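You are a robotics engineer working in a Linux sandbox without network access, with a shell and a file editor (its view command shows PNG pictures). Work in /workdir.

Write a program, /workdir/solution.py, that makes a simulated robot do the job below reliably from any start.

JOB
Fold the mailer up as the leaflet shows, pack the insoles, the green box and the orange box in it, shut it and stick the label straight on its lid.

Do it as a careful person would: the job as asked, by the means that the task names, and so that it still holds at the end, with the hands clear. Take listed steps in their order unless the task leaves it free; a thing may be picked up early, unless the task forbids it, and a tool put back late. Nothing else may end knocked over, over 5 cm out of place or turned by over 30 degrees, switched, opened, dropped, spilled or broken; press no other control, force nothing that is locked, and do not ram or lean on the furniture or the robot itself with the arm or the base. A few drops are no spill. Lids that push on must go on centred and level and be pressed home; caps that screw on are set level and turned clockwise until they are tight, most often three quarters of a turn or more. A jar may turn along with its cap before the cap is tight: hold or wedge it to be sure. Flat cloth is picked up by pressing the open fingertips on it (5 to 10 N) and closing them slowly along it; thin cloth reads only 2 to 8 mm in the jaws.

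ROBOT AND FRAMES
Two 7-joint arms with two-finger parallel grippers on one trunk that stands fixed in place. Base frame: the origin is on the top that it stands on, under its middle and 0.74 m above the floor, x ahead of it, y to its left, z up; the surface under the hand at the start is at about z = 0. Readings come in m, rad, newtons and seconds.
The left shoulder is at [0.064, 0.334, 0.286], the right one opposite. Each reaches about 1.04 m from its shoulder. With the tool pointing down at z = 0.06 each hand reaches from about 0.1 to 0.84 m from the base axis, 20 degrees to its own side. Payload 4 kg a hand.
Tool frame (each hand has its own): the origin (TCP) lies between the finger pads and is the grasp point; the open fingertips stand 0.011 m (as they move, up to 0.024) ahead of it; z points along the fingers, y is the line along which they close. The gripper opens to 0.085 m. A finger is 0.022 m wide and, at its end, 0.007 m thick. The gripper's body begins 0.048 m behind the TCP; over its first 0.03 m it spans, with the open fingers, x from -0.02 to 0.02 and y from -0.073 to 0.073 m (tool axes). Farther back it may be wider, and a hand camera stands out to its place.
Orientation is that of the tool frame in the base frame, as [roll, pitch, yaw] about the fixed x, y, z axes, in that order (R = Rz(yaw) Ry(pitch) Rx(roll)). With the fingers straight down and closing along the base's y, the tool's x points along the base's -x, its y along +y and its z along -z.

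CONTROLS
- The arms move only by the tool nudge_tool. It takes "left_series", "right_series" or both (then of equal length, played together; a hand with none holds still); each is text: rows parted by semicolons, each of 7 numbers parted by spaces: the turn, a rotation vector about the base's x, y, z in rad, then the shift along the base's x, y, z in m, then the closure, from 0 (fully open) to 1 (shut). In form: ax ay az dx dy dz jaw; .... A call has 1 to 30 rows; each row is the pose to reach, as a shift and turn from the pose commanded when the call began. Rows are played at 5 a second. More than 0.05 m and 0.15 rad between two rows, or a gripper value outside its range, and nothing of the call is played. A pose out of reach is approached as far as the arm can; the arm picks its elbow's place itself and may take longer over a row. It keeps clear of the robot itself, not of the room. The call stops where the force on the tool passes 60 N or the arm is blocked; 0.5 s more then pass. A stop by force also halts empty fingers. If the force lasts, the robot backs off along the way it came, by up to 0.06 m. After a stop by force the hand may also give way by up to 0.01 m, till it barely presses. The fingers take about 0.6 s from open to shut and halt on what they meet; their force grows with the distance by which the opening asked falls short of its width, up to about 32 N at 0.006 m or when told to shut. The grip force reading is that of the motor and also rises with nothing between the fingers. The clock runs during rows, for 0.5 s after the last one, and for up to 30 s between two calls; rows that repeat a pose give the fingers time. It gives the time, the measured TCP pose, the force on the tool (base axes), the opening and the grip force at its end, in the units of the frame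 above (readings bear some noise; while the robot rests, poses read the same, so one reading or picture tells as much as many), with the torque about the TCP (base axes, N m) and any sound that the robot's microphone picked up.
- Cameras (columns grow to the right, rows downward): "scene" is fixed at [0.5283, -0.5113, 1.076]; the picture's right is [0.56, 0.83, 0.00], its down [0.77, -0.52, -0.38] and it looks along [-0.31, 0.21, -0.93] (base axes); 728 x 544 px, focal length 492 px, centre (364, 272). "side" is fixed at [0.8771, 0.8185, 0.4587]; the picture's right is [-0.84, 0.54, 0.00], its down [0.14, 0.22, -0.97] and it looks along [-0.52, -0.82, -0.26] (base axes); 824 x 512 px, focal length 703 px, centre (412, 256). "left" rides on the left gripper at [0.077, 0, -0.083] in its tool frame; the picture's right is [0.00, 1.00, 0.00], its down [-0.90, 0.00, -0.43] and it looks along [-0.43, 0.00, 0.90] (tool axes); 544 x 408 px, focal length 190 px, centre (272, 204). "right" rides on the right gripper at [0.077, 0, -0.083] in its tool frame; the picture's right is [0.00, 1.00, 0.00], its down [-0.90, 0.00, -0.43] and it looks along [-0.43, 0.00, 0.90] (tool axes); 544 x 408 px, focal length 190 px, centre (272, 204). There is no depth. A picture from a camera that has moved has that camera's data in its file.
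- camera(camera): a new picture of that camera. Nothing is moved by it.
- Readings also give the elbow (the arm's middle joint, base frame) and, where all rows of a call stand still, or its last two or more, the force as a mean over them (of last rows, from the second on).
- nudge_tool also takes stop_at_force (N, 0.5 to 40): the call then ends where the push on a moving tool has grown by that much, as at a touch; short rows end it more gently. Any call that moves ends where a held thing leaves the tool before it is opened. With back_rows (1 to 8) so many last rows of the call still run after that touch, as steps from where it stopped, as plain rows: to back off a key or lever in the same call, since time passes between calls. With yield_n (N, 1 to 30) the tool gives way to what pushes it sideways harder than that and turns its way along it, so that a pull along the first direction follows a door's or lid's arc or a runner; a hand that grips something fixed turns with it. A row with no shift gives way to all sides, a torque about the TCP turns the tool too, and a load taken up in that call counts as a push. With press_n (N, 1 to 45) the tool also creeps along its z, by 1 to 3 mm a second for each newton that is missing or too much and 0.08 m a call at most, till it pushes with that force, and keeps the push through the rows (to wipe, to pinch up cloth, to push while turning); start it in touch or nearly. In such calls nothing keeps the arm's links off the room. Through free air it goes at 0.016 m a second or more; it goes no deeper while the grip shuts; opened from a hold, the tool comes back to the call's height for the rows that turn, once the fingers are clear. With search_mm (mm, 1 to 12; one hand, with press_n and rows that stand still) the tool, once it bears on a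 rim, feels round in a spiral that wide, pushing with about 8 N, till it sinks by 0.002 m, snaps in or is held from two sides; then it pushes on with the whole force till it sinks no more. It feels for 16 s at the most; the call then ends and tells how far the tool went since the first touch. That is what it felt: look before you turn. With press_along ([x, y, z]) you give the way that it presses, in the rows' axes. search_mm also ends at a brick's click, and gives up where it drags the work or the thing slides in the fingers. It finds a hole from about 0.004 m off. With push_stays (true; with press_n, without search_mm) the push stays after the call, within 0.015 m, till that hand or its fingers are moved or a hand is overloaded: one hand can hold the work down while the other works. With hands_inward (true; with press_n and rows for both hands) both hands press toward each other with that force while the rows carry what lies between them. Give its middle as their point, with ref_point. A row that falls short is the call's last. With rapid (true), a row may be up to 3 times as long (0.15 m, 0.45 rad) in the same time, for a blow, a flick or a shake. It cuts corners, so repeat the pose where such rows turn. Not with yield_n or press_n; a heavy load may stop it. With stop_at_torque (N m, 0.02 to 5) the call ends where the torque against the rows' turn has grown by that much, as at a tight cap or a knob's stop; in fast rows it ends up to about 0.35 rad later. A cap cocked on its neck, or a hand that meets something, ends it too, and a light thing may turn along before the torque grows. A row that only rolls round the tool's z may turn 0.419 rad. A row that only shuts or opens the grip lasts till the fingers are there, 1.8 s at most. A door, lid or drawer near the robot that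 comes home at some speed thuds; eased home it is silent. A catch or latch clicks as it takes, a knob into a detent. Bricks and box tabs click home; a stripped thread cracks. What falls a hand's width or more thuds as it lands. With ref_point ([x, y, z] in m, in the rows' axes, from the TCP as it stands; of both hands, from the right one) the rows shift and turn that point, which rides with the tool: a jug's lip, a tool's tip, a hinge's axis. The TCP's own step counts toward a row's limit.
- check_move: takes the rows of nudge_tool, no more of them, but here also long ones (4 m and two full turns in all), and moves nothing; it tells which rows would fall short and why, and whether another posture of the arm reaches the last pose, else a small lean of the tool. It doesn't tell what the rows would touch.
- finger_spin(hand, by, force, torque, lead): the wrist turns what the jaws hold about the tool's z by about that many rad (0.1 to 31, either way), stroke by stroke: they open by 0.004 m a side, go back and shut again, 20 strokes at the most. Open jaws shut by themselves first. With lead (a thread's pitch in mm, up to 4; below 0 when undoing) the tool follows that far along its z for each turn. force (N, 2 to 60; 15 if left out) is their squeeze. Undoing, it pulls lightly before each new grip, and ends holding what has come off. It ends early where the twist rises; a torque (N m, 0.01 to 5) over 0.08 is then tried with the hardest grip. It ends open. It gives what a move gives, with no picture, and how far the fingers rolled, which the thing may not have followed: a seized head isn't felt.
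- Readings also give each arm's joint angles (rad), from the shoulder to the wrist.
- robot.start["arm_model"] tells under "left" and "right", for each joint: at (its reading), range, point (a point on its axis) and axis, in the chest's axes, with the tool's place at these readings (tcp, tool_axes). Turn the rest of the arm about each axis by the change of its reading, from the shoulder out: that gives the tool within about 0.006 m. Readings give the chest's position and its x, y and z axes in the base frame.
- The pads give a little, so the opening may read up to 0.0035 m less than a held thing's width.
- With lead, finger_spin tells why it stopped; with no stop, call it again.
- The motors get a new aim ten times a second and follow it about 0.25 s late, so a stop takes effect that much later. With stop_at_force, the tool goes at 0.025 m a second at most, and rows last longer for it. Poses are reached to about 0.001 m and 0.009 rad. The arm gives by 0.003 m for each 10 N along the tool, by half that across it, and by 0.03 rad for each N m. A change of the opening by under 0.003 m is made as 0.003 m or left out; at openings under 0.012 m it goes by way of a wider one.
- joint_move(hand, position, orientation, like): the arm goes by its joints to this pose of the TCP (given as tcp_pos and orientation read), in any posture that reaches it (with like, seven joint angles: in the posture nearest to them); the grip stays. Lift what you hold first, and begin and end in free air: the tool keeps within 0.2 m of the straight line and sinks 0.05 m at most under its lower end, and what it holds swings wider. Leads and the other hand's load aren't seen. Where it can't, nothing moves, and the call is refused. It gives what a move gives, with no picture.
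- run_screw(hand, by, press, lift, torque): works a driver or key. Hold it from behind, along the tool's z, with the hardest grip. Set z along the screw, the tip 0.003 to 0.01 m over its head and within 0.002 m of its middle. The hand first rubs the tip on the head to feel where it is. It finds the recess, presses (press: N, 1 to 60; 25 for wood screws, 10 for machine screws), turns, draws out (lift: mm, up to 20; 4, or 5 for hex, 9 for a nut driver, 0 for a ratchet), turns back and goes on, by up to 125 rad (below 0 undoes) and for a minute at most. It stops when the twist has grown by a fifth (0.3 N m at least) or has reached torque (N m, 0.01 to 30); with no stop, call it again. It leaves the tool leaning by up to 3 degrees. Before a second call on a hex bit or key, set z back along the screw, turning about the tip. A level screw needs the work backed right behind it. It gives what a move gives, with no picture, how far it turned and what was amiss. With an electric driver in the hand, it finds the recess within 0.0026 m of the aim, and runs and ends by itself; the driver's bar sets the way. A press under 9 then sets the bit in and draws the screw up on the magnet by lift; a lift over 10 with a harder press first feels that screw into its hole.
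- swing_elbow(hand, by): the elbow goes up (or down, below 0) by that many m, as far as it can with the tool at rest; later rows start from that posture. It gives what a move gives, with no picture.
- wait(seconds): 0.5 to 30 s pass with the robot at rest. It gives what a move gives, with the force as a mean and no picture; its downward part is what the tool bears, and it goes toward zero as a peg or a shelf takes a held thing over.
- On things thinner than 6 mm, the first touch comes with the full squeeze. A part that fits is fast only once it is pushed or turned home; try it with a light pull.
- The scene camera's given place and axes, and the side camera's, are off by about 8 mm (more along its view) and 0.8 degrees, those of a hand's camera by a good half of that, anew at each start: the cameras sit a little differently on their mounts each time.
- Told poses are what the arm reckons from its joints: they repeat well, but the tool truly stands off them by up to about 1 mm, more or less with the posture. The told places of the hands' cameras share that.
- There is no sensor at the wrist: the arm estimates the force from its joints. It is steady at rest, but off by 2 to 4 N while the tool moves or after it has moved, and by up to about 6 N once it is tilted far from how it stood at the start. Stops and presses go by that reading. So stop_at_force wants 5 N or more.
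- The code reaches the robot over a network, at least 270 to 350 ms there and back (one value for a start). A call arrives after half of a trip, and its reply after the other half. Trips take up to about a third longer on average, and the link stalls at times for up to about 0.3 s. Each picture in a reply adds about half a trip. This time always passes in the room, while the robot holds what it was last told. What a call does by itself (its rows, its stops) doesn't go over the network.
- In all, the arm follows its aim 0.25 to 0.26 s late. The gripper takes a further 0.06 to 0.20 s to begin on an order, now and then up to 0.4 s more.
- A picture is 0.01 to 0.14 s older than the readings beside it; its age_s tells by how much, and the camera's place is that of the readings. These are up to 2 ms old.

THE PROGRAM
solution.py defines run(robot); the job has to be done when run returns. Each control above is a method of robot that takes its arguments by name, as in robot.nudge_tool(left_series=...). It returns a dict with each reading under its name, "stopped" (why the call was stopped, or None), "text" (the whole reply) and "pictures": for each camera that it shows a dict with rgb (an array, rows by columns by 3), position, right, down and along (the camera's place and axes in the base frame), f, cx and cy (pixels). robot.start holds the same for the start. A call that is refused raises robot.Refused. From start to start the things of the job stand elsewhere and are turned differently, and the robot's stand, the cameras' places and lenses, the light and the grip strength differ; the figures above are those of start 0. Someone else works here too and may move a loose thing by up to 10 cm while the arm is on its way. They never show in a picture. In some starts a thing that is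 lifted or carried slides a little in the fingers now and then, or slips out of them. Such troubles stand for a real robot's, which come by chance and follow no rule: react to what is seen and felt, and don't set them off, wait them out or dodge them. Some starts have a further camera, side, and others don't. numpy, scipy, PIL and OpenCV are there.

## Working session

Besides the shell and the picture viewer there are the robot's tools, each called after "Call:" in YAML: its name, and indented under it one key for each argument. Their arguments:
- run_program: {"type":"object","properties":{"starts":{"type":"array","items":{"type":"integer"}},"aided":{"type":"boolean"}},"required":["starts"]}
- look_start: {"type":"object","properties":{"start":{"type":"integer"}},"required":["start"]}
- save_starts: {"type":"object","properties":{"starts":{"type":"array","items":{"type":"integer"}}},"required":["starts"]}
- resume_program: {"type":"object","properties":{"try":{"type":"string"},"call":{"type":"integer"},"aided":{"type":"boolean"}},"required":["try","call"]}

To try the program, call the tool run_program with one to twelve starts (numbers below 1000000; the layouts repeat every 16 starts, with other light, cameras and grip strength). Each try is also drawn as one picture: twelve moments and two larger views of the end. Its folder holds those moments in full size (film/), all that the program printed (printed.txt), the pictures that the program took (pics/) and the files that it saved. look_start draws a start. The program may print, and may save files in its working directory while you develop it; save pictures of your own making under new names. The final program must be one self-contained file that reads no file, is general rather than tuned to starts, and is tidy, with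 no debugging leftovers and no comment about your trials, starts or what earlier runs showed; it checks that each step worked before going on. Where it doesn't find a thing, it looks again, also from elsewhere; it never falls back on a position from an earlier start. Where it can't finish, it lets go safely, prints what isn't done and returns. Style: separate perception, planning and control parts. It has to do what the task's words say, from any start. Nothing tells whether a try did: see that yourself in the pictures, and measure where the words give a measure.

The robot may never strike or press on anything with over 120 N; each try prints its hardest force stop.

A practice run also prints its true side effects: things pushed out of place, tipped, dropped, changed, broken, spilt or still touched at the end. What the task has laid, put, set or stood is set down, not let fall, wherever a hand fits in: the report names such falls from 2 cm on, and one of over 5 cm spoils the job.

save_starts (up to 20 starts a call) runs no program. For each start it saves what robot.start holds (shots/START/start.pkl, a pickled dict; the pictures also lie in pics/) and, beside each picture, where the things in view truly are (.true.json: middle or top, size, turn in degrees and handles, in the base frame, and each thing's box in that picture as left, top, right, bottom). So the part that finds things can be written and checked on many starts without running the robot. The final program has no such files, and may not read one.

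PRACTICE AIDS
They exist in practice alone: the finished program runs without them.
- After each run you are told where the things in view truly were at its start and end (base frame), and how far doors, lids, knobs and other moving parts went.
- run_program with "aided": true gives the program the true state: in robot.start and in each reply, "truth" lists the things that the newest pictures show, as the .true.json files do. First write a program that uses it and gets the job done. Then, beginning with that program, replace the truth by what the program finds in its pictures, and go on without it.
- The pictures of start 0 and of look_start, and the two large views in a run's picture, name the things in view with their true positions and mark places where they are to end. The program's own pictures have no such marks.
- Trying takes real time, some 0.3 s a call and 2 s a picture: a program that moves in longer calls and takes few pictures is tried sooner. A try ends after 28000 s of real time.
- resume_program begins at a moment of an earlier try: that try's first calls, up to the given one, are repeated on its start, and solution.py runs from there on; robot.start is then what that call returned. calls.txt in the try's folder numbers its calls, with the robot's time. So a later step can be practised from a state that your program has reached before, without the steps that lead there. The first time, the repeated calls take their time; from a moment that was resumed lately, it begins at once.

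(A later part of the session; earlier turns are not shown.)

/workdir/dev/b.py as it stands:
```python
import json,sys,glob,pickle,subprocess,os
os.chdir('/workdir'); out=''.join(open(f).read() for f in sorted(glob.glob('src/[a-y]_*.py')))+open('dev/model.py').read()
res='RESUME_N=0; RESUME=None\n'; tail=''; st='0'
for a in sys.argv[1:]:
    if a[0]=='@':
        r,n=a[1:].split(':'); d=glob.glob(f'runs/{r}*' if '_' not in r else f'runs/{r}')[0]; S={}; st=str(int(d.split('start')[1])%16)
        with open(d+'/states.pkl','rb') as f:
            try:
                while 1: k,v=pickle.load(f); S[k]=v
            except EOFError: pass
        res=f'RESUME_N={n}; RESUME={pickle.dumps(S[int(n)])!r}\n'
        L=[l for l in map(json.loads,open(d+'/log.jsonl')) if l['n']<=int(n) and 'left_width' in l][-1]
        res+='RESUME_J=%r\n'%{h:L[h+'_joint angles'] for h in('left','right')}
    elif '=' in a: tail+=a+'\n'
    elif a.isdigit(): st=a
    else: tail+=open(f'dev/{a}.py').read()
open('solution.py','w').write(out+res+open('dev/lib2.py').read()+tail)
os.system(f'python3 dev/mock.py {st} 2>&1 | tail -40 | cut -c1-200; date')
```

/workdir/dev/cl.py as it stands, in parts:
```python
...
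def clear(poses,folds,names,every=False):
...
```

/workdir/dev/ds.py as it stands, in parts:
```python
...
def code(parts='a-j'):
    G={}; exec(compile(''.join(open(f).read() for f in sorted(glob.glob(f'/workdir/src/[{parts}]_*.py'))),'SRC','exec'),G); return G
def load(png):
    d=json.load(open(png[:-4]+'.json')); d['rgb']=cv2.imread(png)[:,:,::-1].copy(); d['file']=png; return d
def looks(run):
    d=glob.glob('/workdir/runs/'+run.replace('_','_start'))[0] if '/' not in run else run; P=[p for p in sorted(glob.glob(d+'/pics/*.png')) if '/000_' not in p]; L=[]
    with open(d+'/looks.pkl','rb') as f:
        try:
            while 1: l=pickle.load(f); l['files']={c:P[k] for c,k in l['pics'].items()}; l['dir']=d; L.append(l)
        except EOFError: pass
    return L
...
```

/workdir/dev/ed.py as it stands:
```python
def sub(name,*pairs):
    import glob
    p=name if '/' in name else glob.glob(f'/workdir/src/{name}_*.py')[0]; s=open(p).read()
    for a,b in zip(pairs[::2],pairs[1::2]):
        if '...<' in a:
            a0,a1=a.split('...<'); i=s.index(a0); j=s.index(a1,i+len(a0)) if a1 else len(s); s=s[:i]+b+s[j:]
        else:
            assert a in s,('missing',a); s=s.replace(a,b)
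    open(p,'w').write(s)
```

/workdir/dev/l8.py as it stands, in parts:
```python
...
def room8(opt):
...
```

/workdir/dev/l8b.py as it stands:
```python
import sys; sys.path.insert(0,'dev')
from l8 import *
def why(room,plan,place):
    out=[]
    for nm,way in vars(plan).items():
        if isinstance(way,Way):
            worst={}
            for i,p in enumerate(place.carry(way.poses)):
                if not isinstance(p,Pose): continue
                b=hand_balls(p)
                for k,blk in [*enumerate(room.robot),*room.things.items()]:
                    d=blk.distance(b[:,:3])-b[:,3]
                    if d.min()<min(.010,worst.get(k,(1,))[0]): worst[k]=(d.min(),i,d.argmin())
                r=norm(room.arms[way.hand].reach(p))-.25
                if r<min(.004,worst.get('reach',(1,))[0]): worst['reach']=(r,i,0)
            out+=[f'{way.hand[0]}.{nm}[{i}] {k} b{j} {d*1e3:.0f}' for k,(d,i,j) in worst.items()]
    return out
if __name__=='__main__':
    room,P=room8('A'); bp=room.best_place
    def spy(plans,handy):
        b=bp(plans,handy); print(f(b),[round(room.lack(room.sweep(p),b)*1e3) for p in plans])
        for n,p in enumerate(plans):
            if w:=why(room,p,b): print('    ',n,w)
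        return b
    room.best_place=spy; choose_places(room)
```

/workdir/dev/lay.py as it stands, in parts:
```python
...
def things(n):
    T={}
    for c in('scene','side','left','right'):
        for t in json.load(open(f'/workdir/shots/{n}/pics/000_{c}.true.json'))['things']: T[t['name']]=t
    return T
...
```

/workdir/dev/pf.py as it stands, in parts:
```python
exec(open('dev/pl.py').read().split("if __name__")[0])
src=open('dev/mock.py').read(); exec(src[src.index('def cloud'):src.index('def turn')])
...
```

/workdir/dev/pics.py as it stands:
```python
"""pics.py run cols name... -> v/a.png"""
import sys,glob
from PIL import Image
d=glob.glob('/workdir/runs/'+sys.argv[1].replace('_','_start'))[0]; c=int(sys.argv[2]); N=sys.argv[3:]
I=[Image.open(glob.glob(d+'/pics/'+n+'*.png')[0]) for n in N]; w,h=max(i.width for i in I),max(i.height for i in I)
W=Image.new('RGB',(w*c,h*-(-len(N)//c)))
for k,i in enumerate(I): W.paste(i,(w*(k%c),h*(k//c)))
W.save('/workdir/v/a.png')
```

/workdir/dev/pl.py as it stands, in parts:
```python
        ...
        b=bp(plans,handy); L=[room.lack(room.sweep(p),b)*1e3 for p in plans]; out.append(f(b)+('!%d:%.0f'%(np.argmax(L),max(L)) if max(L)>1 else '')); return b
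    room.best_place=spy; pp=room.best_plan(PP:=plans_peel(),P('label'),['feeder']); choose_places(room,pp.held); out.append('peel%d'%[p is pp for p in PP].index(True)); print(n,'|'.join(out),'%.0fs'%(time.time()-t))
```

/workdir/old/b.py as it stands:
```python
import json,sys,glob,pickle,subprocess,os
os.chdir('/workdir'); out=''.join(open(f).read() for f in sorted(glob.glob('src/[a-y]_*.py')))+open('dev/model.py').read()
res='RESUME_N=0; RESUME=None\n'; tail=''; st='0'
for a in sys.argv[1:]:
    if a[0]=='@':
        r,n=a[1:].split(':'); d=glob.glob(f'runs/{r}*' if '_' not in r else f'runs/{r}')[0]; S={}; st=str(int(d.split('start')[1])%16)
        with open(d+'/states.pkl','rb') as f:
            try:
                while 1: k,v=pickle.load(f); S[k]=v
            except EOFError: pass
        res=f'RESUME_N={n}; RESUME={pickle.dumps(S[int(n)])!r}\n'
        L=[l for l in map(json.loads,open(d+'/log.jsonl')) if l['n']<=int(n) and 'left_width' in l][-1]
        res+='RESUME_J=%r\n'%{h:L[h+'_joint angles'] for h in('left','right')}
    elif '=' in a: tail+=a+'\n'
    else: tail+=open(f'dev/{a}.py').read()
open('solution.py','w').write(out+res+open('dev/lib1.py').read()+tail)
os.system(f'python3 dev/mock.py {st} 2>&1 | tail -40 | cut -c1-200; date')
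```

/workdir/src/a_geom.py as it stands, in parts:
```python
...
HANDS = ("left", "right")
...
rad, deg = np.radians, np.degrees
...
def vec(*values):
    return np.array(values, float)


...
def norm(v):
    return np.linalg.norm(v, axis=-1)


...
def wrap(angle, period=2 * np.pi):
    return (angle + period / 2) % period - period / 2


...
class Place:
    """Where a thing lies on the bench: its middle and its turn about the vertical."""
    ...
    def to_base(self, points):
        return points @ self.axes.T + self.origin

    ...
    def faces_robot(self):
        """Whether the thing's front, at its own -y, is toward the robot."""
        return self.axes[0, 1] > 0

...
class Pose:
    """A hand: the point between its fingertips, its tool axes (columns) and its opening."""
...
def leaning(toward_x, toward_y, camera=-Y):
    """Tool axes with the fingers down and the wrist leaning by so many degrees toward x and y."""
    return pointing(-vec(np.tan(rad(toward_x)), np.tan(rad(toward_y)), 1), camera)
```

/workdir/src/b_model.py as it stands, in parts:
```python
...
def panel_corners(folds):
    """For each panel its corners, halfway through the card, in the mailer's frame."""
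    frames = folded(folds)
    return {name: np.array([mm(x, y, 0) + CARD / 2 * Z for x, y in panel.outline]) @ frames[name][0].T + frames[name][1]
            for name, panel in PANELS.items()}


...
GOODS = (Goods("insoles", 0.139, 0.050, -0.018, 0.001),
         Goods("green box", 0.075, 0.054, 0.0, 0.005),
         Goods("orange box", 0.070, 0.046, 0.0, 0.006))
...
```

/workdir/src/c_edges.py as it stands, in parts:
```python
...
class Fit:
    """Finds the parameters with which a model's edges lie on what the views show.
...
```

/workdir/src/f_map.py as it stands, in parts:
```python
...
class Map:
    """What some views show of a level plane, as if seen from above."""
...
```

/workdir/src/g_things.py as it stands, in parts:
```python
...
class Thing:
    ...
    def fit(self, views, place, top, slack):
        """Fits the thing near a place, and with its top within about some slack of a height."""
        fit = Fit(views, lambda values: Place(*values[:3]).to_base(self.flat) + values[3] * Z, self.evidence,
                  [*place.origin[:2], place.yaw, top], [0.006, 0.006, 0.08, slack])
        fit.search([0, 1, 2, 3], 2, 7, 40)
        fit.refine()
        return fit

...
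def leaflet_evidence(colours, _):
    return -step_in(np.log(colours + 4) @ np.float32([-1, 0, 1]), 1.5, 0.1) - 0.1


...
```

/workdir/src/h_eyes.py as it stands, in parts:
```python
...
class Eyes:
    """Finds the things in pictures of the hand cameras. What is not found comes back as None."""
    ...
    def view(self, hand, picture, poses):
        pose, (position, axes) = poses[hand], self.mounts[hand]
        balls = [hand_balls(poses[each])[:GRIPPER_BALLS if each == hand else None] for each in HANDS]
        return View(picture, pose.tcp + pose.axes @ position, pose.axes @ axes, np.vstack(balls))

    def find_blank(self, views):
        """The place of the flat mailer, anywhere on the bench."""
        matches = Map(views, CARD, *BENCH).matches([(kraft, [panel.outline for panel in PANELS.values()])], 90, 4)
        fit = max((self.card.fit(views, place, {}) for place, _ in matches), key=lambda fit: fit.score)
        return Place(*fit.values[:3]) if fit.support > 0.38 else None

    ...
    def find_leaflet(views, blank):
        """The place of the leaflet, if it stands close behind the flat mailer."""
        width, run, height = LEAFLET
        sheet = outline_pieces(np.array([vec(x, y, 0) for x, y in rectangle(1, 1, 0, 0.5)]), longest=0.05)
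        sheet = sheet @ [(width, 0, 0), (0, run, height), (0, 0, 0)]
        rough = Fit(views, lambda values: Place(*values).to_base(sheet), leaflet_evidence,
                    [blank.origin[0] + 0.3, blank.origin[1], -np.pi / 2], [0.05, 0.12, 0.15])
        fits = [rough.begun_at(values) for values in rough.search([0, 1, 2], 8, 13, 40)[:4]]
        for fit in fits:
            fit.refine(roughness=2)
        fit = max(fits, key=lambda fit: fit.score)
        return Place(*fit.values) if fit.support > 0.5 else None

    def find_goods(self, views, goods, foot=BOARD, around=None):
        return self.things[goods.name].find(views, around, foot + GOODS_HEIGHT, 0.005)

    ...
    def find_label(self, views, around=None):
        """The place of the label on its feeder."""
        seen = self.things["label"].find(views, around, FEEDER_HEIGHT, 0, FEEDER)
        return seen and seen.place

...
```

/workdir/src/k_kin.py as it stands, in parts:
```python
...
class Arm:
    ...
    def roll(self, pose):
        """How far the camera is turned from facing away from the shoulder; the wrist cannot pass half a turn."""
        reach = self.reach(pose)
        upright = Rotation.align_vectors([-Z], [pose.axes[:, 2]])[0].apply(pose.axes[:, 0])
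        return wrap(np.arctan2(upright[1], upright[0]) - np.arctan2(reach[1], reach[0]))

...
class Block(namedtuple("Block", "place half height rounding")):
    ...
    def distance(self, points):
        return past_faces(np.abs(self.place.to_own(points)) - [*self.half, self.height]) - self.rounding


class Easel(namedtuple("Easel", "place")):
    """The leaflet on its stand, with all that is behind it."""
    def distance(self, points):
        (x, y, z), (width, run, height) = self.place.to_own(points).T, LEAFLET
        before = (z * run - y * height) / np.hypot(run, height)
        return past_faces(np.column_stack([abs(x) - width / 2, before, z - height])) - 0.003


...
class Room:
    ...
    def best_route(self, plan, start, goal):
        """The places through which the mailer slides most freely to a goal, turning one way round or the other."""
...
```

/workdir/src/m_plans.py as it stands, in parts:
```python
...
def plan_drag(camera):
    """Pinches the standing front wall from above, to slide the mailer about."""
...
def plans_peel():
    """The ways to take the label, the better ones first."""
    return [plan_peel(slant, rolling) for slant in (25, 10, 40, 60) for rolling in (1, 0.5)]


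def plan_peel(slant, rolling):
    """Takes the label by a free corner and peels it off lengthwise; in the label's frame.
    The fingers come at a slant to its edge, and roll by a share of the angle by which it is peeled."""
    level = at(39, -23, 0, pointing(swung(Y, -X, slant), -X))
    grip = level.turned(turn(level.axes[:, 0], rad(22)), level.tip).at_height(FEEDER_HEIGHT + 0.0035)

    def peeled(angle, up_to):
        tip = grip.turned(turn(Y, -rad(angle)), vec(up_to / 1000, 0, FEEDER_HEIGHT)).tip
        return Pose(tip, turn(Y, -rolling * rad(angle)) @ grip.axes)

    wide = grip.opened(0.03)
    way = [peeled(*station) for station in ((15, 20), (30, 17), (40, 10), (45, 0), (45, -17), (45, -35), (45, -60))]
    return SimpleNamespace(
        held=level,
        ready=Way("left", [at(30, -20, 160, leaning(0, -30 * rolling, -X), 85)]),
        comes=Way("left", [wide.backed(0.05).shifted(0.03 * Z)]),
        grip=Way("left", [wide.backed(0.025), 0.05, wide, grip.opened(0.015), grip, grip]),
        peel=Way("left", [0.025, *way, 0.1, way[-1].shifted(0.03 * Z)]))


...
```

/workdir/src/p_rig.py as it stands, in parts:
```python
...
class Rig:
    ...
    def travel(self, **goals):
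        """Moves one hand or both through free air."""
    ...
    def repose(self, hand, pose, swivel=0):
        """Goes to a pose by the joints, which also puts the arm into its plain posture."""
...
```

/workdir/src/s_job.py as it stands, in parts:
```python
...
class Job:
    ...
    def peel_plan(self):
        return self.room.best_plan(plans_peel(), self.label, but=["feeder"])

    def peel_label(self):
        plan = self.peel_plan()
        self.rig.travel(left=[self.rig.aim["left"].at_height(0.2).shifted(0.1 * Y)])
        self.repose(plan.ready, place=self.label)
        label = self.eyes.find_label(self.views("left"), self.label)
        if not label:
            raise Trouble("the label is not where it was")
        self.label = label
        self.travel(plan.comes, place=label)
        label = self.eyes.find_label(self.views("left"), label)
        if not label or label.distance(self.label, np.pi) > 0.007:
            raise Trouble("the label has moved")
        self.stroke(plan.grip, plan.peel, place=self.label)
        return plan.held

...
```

View /workdir/v/a.png

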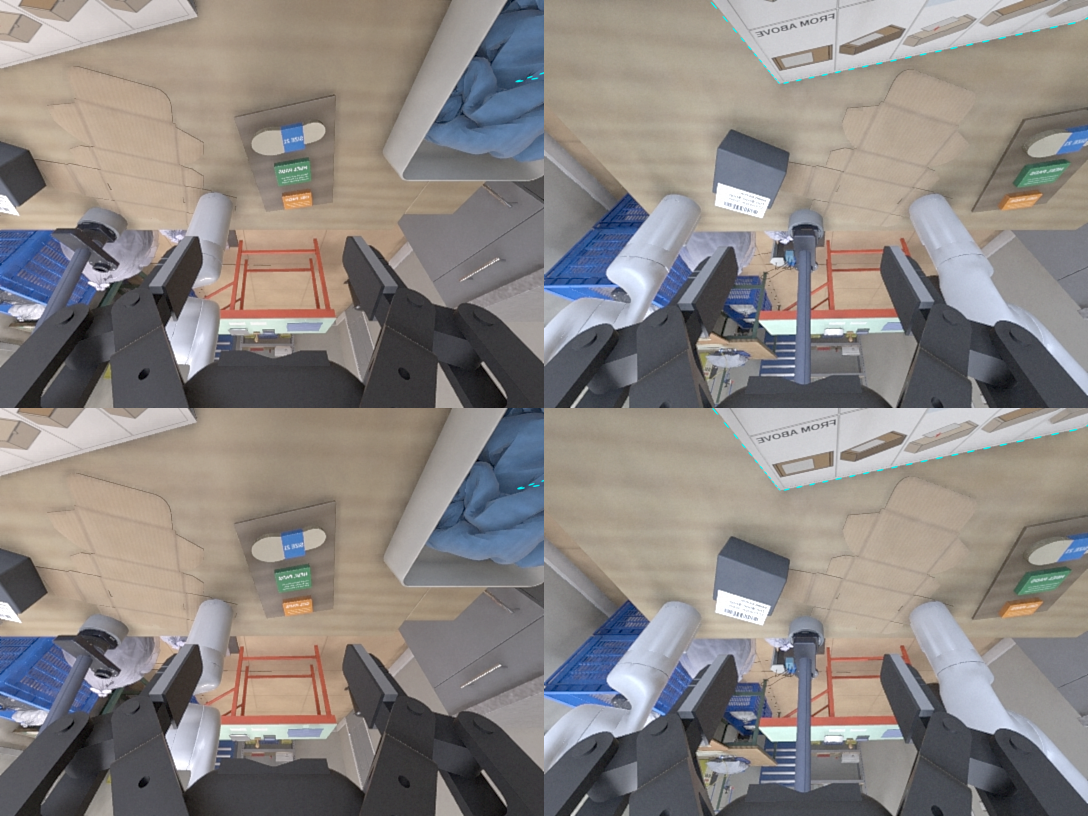

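View /workdir/runs/076_start88/film.png

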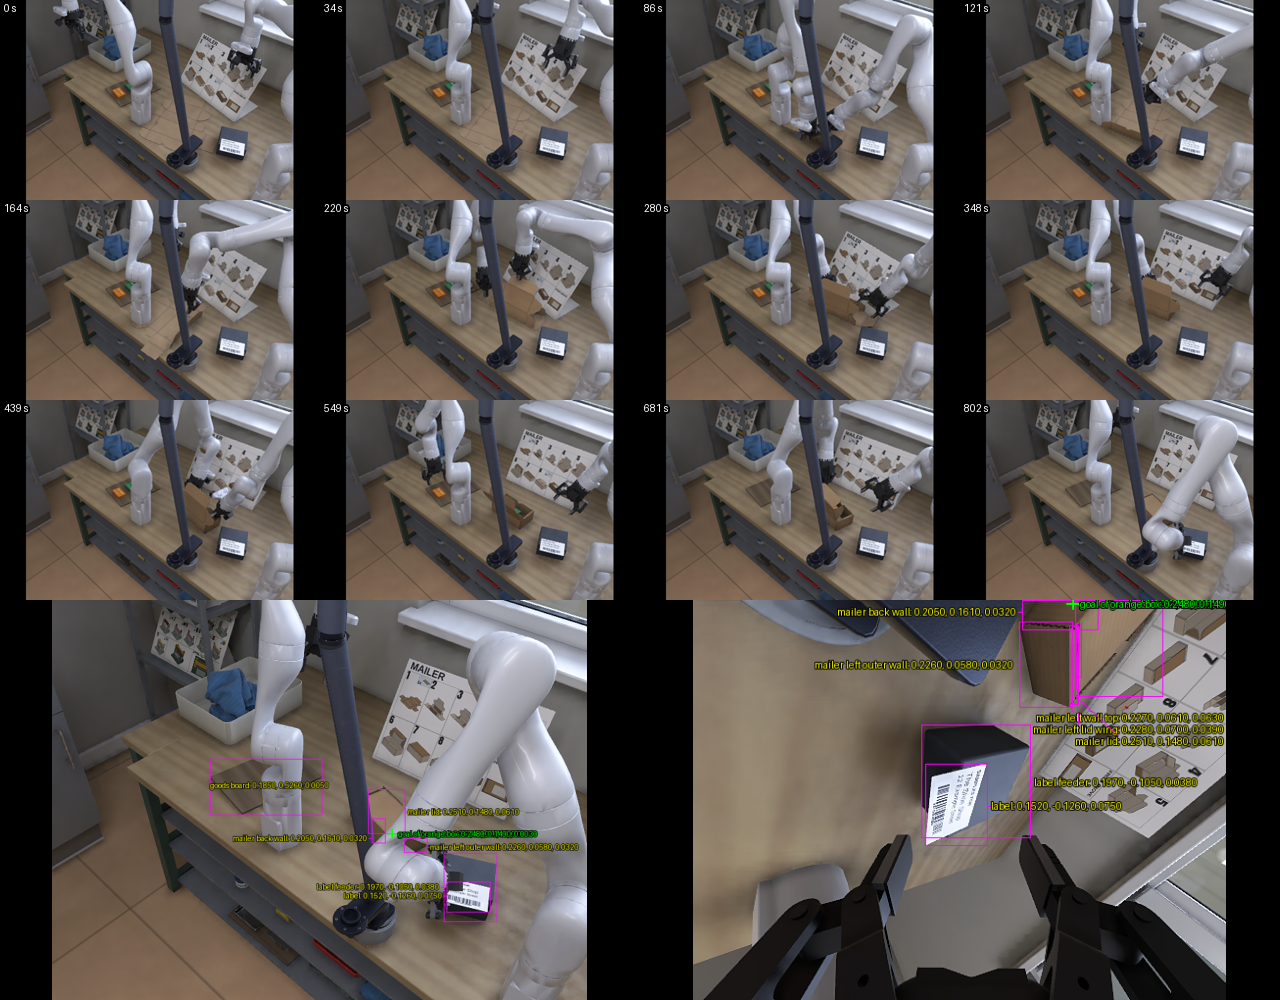

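```bash
cd /workdir && cat > dev/lf.py <<'EOF'
import sys,json; sys.path.insert(0,'dev')
from ds import *
G=code(); globals().update(G)
def mir(p):
    c={n:vec(1,-1,1)*p[n] for n in('position','right','down','along')}; return {**p,**c,'right':-c['right'],'rgb':p['rgb'][:,::-1].copy(),'cx':544-p['cx']}
for r in sys.argv[1:]:
    l=[l for l in looks(r) if l['kind']=='label'][1]; e=Eyes({},True); e.mounts=l['mounts']
    V=[e.view(h,mir(load(l['files'][h])),{k:Pose(*v[1:]) for k,v in l['hands'].items()}) for h in HANDS]
    for b in((.103,-.165),(.06,-.05),(.16,-.3),(.05,-.33),(.18,0)):
        F=[]; o=Fit.refine
        def rf(s,*a,**k): o(s,*a,**k); F.append(s)
        Fit.refine=rf; p=e.find_leaflet(V,Place(*b,rad(-105))); Fit.refine=o
        print(r,' | '.join('%.0f,%.0f,%.0f %.2f %.0f'%(*f.values[:2]*1e3,deg(f.values[2]),f.support,f.score) for f in F))
EOF
python3 dev/lf.py 075_88 076_88
```

```text
075_88 386,-173,-79 0.49 21 | 386,-173,-80 0.50 21 | 373,-102,-79 0.31 12 | 408,-299,-80 0.35 11
075_88 386,-173,-80 0.50 21 | 386,-173,-80 0.50 21 | 390,-196,-80 0.40 15 | 390,-196,-80 0.38 15
075_88 386,-173,-79 0.50 20 | 386,-173,-79 0.49 20 | 401,-258,-80 0.38 13 | 386,-173,-80 0.52 20
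075_88 386,-173,-80 0.50 21 | 390,-196,-80 0.39 15 | 386,-173,-80 0.50 21 | 412,-322,-80 0.32 10
075_88 386,-173,-80 0.50 20 | 386,-173,-80 0.50 20 | 386,-173,-80 0.49 20 | 386,-173,-80 0.49 20
076_88 386,-174,-79 0.45 18 | 386,-174,-79 0.47 18 | 386,-174,-79 0.46 18 | 406,-286,-81 0.30 10
076_88 386,-174,-79 0.46 18 | 386,-174,-79 0.46 18 | 401,-258,-81 0.29 10 | 390,-196,-80 0.31 12
076_88 386,-174,-79 0.46 17 | 386,-174,-79 0.46 18 | 401,-258,-80 0.29 10 | 417,-337,-80 0.27 8
076_88 386,-174,-79 0.46 18 | 390,-197,-79 0.32 12 | 386,-174,-79 0.46 18 | 386,-174,-79 0.46 18
076_88 386,-174,-79 0.46 17 | 386,-174,-79 0.46 17 | 386,-174,-79 0.46 17 | 386,-174,-79 0.46 17
```

```bash
cd /workdir && PYTHONPATH=dev python3 - <<'EOF'
from ed import sub
sub('g','np.float32([-1, 0, 1]), 1.5, 0.1) - 0.1','np.float32([-1, 0, 1]), 2, 0.07) - 0.1')
sub('h','''        return Place(*fit.values) if fit.support > 0.5 else None''','''        return Place(*fit.values) if fit.support > 0.4 else None''')
sub('m','''def plans_peel():...<def plan_peel(''','''def plans_peel(label):
    """The ways to take the label, the better ones first."""
    looking = leaning(0, -15, Y) if label.faces_robot() else leaning(0, -30, -X)
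    return [plan_peel(looking, slant, rolling) for slant in (25, 10, 40, 60) for rolling in (1, 0.5)]


''','def plan_peel(slant, rolling)','def plan_peel(looking, slant, rolling)','leaning(0, -30 * rolling, -X), 85','looking, 85')
sub('s','plans_peel(), self','plans_peel(self.label), self','''        self.label = label
        self.travel(plan.comes, place=label)''','''        self.label = label
        if label.faces_robot():
            self.repose(plan.comes, place=label, over=0.05)
        self.travel(plan.comes, place=label)''')
sub('dev/pl.py','plans_peel()',"plans_peel(P('label'))")
EOF
python3 dev/lf.py 076_88;  python3 dev/b.py real 8 TRIES=2 | tail -8
```

```text
076_88 386,-174,-79 0.55 23 | 386,-174,-79 0.57 23 | 386,-174,-79 0.56 23 | 406,-286,-80 0.36 13
076_88 386,-174,-79 0.55 23 | 386,-174,-79 0.56 23 | 402,-258,-80 0.37 14 | 391,-197,-80 0.41 17
076_88 386,-174,-79 0.55 23 | 386,-174,-79 0.55 22 | 406,-286,-80 0.36 13 | 418,-344,-80 0.35 15
076_88 386,-174,-79 0.55 23 | 386,-174,-79 0.56 23 | 391,-197,-80 0.41 17 | 386,-174,-79 0.56 23
076_88 386,-174,-79 0.55 22 | 386,-174,-79 0.55 22 | 386,-174,-79 0.55 22 | 386,-174,-79 0.55 22
NEAR mailer leaflet left crease:bend 0.004 row 2 13 pt 276 299
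3:195 4:212 5:229 6:246 NEAR mailer leaflet left crease:relax 0.008 row 4 6 pt 290 299
7:273 NEAR mailer leaflet right crease:relax 0.005 row 5 6 pt 298 299
8:289 9:305 NEAR mailer leaflet right stick_label:release -0.002 row 13 16 pt 298 299
10:327 11:329 dict_values(['280,-160,87', '278,-176,86', '318,-281,103', '295,-289,117', '255,-120,103', '255,-120,103', '280,-187,88', '255,-160,108', '249,-150,106', '234,-253,88', '222,-151,114', '
[329] t642 M(103,165,-75) 
mock ok, t 642
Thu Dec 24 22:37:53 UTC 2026
```

Call:
run_program:
  starts: [104,780008]
  aided: true

```text
start 104: the program ran to its end; ended at 119 s after 60 calls; force stops 0; side effects: none; picture: runs/077_start104/film.png
truly, at the start (base frame, m): mailer middle [0.103, 0.165, 0.002], turned -75.0 degrees; insoles middle [0.259, 0.509, 0.017], turned -102.0 degrees; mailer inside top [0.107, 0.166, 0.003], turned -75.0 degrees; green box middle [0.18, 0.526, 0.017], turned -102.0 degrees; orange box middle [0.097, 0.544, 0.017], turned -102.0 degrees; label middle [0.152, -0.126, 0.075], turned -65.0 degrees; mailer leaflet middle [0.482, 0.157, 0.133], turned -100.0 degrees; mailer right lid wing middle [0.282, 0.105, 0.002], turned to 0.0 degrees (shut 90.0, open 0.0); label feeder middle [0.197, -0.105, 0.038], turned -65.0 degrees; mailer right back ear middle [0.207, 0.078, 0.002], turned to 0.0 degrees (shut 90.0, open 0.0); mailer right inner wall middle [0.153, -0.019, 0.002], turned to -0.0 degrees (shut 90.0, open 0.0); mailer tuck flap middle [0.327, 0.225, 0.002], turned to -0.0 degrees (shut 90.0, open 0.0); mailer right wall top middle [0.144, 0.013, 0.002], turned to -0.0 degrees (shut 90.0, open 0.0); mailer lid middle [0.255, 0.206, 0.002], turned to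 -0.0 degrees (shut 90.0, open 0.0); mailer right outer wall middle [0.135, 0.045, 0.002], turned to -0.0 degrees (shut 90.0, open 0.0); mailer back wall middle [0.18, 0.186, 0.002], turned to -0.0 degrees (shut 90.0, open 0.0)
truly, at the end (base frame, m): mailer middle [0.103, 0.165, 0.002], turned -75.0 degrees; insoles middle [0.259, 0.509, 0.017], turned -102.0 degrees; mailer inside top [0.107, 0.166, 0.003], turned -75.0 degrees; green box middle [0.18, 0.526, 0.017], turned -102.0 degrees; orange box middle [0.097, 0.544, 0.017], turned -102.0 degrees; label middle [0.152, -0.126, 0.075], turned -65.0 degrees; mailer leaflet middle [0.482, 0.157, 0.133], turned -100.0 degrees; mailer right lid wing middle [0.282, 0.105, 0.002], turned to 0.0 degrees (shut 90.0, open 0.0); label feeder middle [0.197, -0.105, 0.038], turned -65.0 degrees; mailer right back ear middle [0.207, 0.078, 0.002], turned to 0.0 degrees (shut 90.0, open 0.0); goods board middle [0.185, 0.525, 0.005], turned -102.0 degrees; mailer right inner wall middle [0.153, -0.019, 0.002], turned to -0.0 degrees (shut 90.0, open 0.0); mailer right wall top middle [0.144, 0.013, 0.002], turned to -0.0 degrees (shut 90.0, open 0.0); mailer right outer wall middle [0.135, 0.045, 0.002], turned to -0.0 degrees (shut 90.0, open 0.0); mailer left lid wing middle [0.228, 0.307, 0.002], turned to 0.0 degrees (shut 90.0, open 0.0); mailer lid middle [0.255, 0.206, 0.002], turned to -0.0 degrees (shut 90.0, open 0.0)
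truly, parts that move: mailer right lid wing turns from 90 (shut) to 0 (open) degrees: 0 at the start, 0 to 0 on the way, 0 at the end; mailer right back ear turns from 90 (shut) to 0 (open) degrees: 0 at the start, 0 to 0 on the way, 0 at the end; mailer right inner wall turns from 90 (shut) to 0 (open) degrees: -0 at the start, -0 to -0 on the way, -0 at the end; mailer tuck flap turns from 90 (shut) to 0 (open) degrees: -0 at the start, -0 to -0 on the way, -0 at the end; mailer right wall top turns from 90 (shut) to 0 (open) degrees: -0 at the start, -0 to -0 on the way, -0 at the end; mailer lid turns from 90 (shut) to 0 (open) degrees: -0 at the start, -0 to -0 on the way, -0 at the end; mailer right outer wall turns from 90 (shut) to 0 (open) degrees: -0 at the start, -0 to -0 on the way, -0 at the end; mailer back wall turns from 90 (shut) to 0 (open) degrees: -0 at the start, -0 to -0 on the way, -0 at the end
While trying to fold the front wall up: not found: insoles
While trying to fold the front wall up: not found: mailer
GAVE UP
[60] t119 M(103,165,-75) 
minsup 0.00 maxerr

start 780008: the program ran to its end; ended at 361 s after 84 calls; force stops 0; side effects: none; picture: runs/077_start780008/film.png
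truly, at the start (base frame, m): mailer middle [0.103, 0.165, 0.002], turned -75.0 degrees; insoles middle [0.259, 0.509, 0.017], turned -102.0 degrees; mailer inside top [0.107, 0.166, 0.003], turned -75.0 degrees; green box middle [0.18, 0.526, 0.017], turned -102.0 degrees; orange box middle [0.097, 0.544, 0.017], turned -102.0 degrees; label middle [0.152, -0.126, 0.075], turned -65.0 degrees; mailer leaflet middle [0.482, 0.157, 0.133], turned -100.0 degrees; mailer right lid wing middle [0.282, 0.105, 0.002], turned to 0.0 degrees (shut 90.0, open 0.0); label feeder middle [0.197, -0.105, 0.038], turned -65.0 degrees; mailer right back ear middle [0.207, 0.078, 0.002], turned to 0.0 degrees (shut 90.0, open 0.0); mailer tuck flap middle [0.327, 0.225, 0.002], turned to -0.0 degrees (shut 90.0, open 0.0); mailer lid middle [0.255, 0.206, 0.002], turned to -0.0 degrees (shut 90.0, open 0.0); mailer right inner wall middle [0.153, -0.019, 0.002], turned to -0.0 degrees (shut 90.0, open 0.0); mailer right wall top middle [0.144, 0.013, 0.002], turned to -0.0 degrees (shut 90.0, open 0.0); mailer right outer wall middle [0.135, 0.045, 0.002], turned to -0.0 degrees (shut 90.0, open 0.0); mailer back wall middle [0.18, 0.186, 0.002], turned to -0.0 degrees (shut 90.0, open 0.0)
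truly, at the end (base frame, m): mailer middle [0.297, 0.186, 0.002], turned 82.0 degrees; insoles middle [0.249, 0.508, 0.017], turned -105.0 degrees; mailer inside top [0.293, 0.187, 0.003], turned 82.0 degrees; green box middle [0.171, 0.529, 0.017], turned -105.0 degrees; orange box middle [0.088, 0.55, 0.017], turned -105.0 degrees; label middle [0.152, -0.126, 0.075], turned -65.0 degrees; mailer leaflet middle [0.482, 0.157, 0.133], turned -100.0 degrees; mailer front wall middle [0.349, 0.179, 0.032], turned to 84.4 degrees (shut 90.0, open 0.0); mailer left front ear middle [0.343, 0.07, 0.029], turned to -28.8 degrees (shut 90.0, open 0.0); mailer right front ear middle [0.374, 0.285, 0.029], turned to -28.1 degrees (shut 90.0, open 0.0); mailer right inner wall middle [0.325, 0.375, 0.002], turned to -0.2 degrees (shut 90.0, open 0.0); mailer right wall top middle [0.32, 0.343, 0.002], turned to -0.2 degrees (shut 90.0, open 0.0); mailer right outer wall middle [0.315, 0.309, 0.002], turned to 0.3 degrees (shut 90.0, open 0.0); mailer left outer wall middle [0.279, 0.064, 0.002], turned to 0.4 degrees (shut 90.0, open 0.0); mailer left wall top middle [0.274, 0.03, 0.002], turned to 1.1 degrees (shut 90.0, open 0.0); mailer left inner wall middle [0.27, -0.002, 0.004], turned to 1.2 degrees (shut 90.0, open 0.0)
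truly, parts that move: mailer right lid wing turns from 90 (shut) to 0 (open) degrees: 0 at the start, 0 to 0.2 on the way, 0.1 at the end; mailer right back ear turns from 90 (shut) to 0 (open) degrees: 0 at the start, 0 to 0.2 on the way, 0.1 at the end; mailer tuck flap turns from 90 (shut) to 0 (open) degrees: -0 at the start, -0 to -0 on the way, -0 at the end; mailer lid turns from 90 (shut) to 0 (open) degrees: -0 at the start, -0 to -0 on the way, -0 at the end; mailer right inner wall turns from 90 (shut) to 0 (open) degrees: -0 at the start, -1.3 to -0 on the way, -0.2 at the end; mailer right wall top turns from 90 (shut) to 0 (open) degrees: -0 at the start, -0.2 to -0 on the way, -0.2 at the end; mailer right outer wall turns from 90 (shut) to 0 (open) degrees: -0 at the start, -0 to 0.3 on the way, 0.3 at the end; mailer back wall turns from 90 (shut) to 0 (open) degrees: -0 at the start, -0.3 to 0.7 on the way, -0.3 at the end
  LOOK 20 lift_edge:worker_comes 0.42:41 0.42:41 err 0.1,-0.2,0.2
  LOOK 23 hold:hold 0.42:21 0.41:21 err 0.5,0.4,0.2
  LOOK 32 rise 0.46:60 0.31:43 0.44:60 err -0.7,-1.3,0.1
0:32   LOOK 38 turn_round:comes 0.45:59 0.45:59 err 0.3,-1.2,-0.1
  LOOK 43 turn_round:release 0.45:56 0.45:55 err 1.2,-0.1,-0.0
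  LOOK 49 turn_round:comes 0.43:53 0.43:53 err 0.6,-1.5,-0.2
  LOOK 55 turn_round:release 0.14:11 0.44:62 err 0.2,0.6,0.1
While trying to fold the back wall up: the mailer has moved
  LOOK 69 search 0.44:75 0.44:75 err 0.2,1.4,0.0
  LOOK 73 bring:comes 0.45:74 0.45:74 err -0.1,1.0,0.1
While trying to fold the back wall up: the mailer has moved
GAVE UP
dict_values(['280,-160,87', '280,-182,86', '318,-281,104', '288,-279,120', '255,-120,103', '255,-120,102', '279,-187,88', '255,-160,110', '247,-156,107', '230,-257,88', '218,-152,114', '385,-174,-80'])
[84] t361 M(297,186,82) F84 Ef+-28 Ef--29
minsup 0.42 maxerr [1.2 1.5 0.2]
```

```bash
cd /workdir && python3 dev/lg.py 077_780008 36-80; ls runs/077_start104/pics | grep png | tr '\n' ' '; python3 dev/pics.py 077_104 3 009 010 019 020 029 030
```

```text
## 077_start780008
36 comes M=104,165,2,-75,0 F=90 Ef+=-28 Ef-=-28 lw=0.0 rw=40.0
39 grip M=102,165,2,-74,0 F=83 rw=2.9
40 slide M=87,176,2,4,0 r=1,-2,4
41 release r=0,-2,-1 rw=40.0
50 grip rw=2.9
51 slide M=297,186,2,82,0 r=-4,-3,2 rw=4.7
52 slide M=294,186,16,83,8 Eb-=6 O-=7 r=15,-4,9 rw=6.5
53 release M=296,187,2,82,0 Eb-=1 O-=0 r=-1,-1,-1 rw=40.0
56 attempt rw=54.7
59 attempt lw=14.8
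60 attempt l=2,0,-4
62 search l=1,-1,0
71 comes rw=40.0
74 grip rw=2.9
75 slide M=296,186,14,82,7 O-=6 r=10,-4,5 rw=6.5
76 release M=297,186,2,82,0 O-=0 r=-2,-1,-1 rw=40.0
79 attempt rw=54.7
000_left.png 000_right.png 000_scene.png 000_side.png 004_left.png 008_right.png 009_left.png 010_right.png 014_left.png 018_right.png 019_left.png 020_right.png 024_right.png 028_left.png 029_left.png 030_right.png 041_right.png 045_left.png 046_left.png 047_right.png 051_right.png 055_left.png 056_left.png 057_right.png 061_left.png 065_right.png 066_left.png 067_right.png 
```

View /workdir/v/a.png

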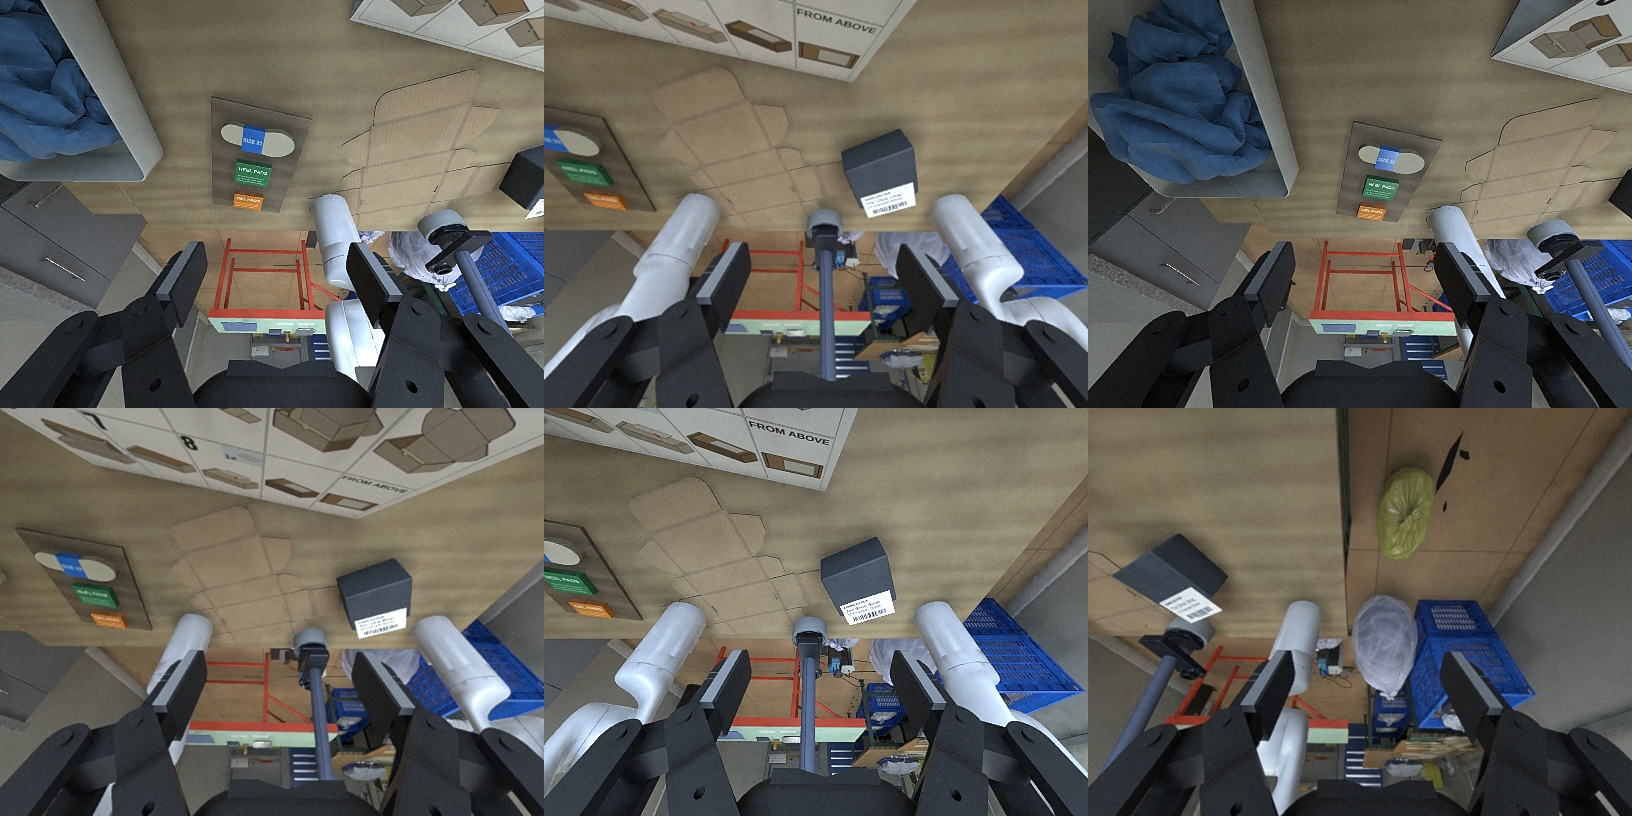

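```bash
cd /workdir && cat > dev/rt.py <<'EOF'
import sys; sys.path.insert(0,'dev')
from l8b import *
room,P=room8('A'); del room.things['wall']; room.things['leaflet']=Easel(Place(.386,-.174,rad(-80)))
C=panel_corners({'front':85}); allp=np.vstack([np.linspace(c,np.roll(c,1,0),30,endpoint=False).reshape(-1,3) for c in C.values()])
G=Place(.28,-.16,rad(87))
for cam,M,parts in((X,Place(.103,-.165,rad(-105)),2),(-X,Place(.087,-.176,rad(176)),1)):
    t=time.time(); p=plan_drag(cam); R=room.best_route(p,M,G); R=R[:len(R)//parts]; out=[]
    for a,b in itertools.pairwise(R):
        d=min((blk.distance(Place(*(a.origin+u*(b.origin-a.origin))[:2],a.yaw+u*wrap(b.yaw-a.yaw)).to_base(allp)).min(),k) for u in(.25,.5,.75,1) for k,blk in room.things.items())
        out.append(f(b).replace(' ','')+(':%s%.0f'%(d[1][0],d[0]*1e3) if d[0]<.009 else ''))
    print('%.0fs'%(time.time()-t),' '.join(out))
EOF
python3 dev/rt.py; cat > dev/sv2.py <<'EOF'
import sys,json; sys.path.insert(0,'dev')
from ds import *
G=code(); globals().update(G)
def mir(p):
    c={n:vec(1,-1,1)*p[n] for n in('position','right','down','along')}; return {**p,**c,'right':-c['right'],'rgb':p['rgb'][:,::-1].copy(),'cx':544-p['cx']}
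def sviews(l):
    m=l['files']['left'].endswith('right.png'); e=Eyes({},m); e.mounts=l['mounts']
    return e,m,[e.view(h,(mir if m else dict)(load(l['files'][h])),{k:Pose(*v[1:]) for k,v in l['hands'].items()}) for h in HANDS]
def report(l):
    e,m,V=sviews(l); F=[]; o=Fit.refine; ms=Map.matches; S=[]
    def rf(s,*a,**k): o(s,*a,**k); F.append(s)
    def mm_(s,*a): r=list(ms(s,*a)); S.append(r); return r
    Fit.refine=rf; Map.matches=mm_; out=[]
    for nm,fn in [('mailer',lambda:e.find_blank(V)),('label',lambda:e.find_label(V))]+[(g.name,lambda g=g:e.find_goods(V,g)) for g in GOODS]:
        F.clear(); S.clear(); r=fn(); t=l['truth'].get(nm); f=max(F,key=lambda f:f.score,default=None)
        T=vec(*t['centre'][:2])*[1,-1 if m else 1] if t else vec(9,9)
        good=[s for p,s in S[0] if norm(p.origin[:2]-T)<.02]; bad=[s for p,s in S[0] if norm(p.origin[:2]-T)>.06]
        out.append((nm[:3],max(good,default=0),max(bad,default=0),f.support if f else 0,norm(f.values[:2]-T)*1e3 if f else -1,bool(r)))
    Fit.refine=o; Map.matches=ms; return m,out
if __name__=='__main__':
  for r in sys.argv[1:]:
    for l in looks(r):
        if l['kind']=='label' and len(l['files'])==2:
            m,out=report(l); print(r,l['n'],'M'*m,' | '.join('%s %.2f/%.2f s%.2f e%.0f %s'%(*o[:5],'' if o[5] else 'NO') for o in out))
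EOF
python3 dev/sv2.py 077_104 076_88
```

```text
10s 87,-162,-105:f1 87,-162,-111:f5 87,-162,-116:f7 87,-162,-122:f5 87,-162,-127:f5 87,-162,-133:f5 87,-162,-139:f7 87,-162,-144 87,-162,-150 87,-162,-155 87,-162,-161 87,-162,-167 102,-162,-172 102,-162,-178 102,-162,177
2s 94,-168,176:g9 108,-168,170 124,-168,165 138,-168,159 154,-168,154 168,-168,148 184,-183,143 198,-198,137 214,-198,131 228,-198,126 244,-198,120 258,-198,115 288,-198,109:f6 304,-198,104 304,-183,98:i2 288,-183,93:f3 288,-168,87:l3 280,-160,87:l5
077_104 6  mai 0.34/0.16 s0.33 e1 NO | lab 0.61/0.40 s0.34 e14  | ins 0.59/0.00 s0.43 e1  | gre 0.65/0.00 s0.37 e4  | ora 0.68/0.00 s0.41 e4 
077_104 14  mai 0.41/0.18 s0.38 e1 NO | lab 0.65/0.43 s0.45 e17  | ins 0.50/0.00 s0.33 e3  | gre 0.64/0.00 s0.44 e9  | ora 0.69/0.00 s0.40 e3 
077_104 22  mai 0.28/0.14 s0.38 e2  | lab 0.59/0.34 s0.40 e2  | ins 0.00/0.27 s0.00 e-1 NO | gre 0.63/0.00 s0.63 e1  | ora 0.71/0.00 s0.57 e12 
077_104 36  mai 0.30/0.16 s0.43 e2  | lab 0.65/0.36 s0.68 e2  | ins 0.00/0.27 s0.00 e-1 NO | gre 0.60/0.00 s0.64 e2  | ora 0.71/0.00 s0.58 e12 
077_104 44  mai 0.29/0.16 s0.42 e2  | lab 0.59/0.00 s0.67 e2  | ins 0.00/0.30 s0.00 e-1 NO | gre 0.00/0.00 s0.27 e12 NO | ora 0.69/0.00 s0.54 e13 
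077_104 52  mai 0.39/0.17 s0.36 e1 NO | lab 0.61/0.42 s0.41 e13  | ins 0.57/0.00 s0.39 e1  | gre 0.69/0.00 s0.47 e6  | ora 0.74/0.00 s0.43 e5 
076_88 6  mai 0.34/0.17 s0.40 e2  | lab 0.67/0.37 s0.61 e0  | ins 0.68/0.00 s0.48 e3  | gre 0.78/0.00 s0.66 e0  | ora 0.78/0.00 s0.63 e1 
076_88 14 M mai 0.36/0.19 s0.41 e1  | lab 0.66/0.36 s0.62 e1  | ins 0.68/0.00 s0.47 e4  | gre 0.77/0.00 s0.63 e1  | ora 0.78/0.00 s0.62 e1 
076_88 299 M mai 0.00/0.18 s0.13 e344 NO | lab 0.66/0.36 s0.61 e0  | ins 0.00/0.34 s0.00 e-1 NO | gre 0.00/0.00 s0.00 e-1 NO | ora 0.00/0.35 s0.00 e-1 NO
```

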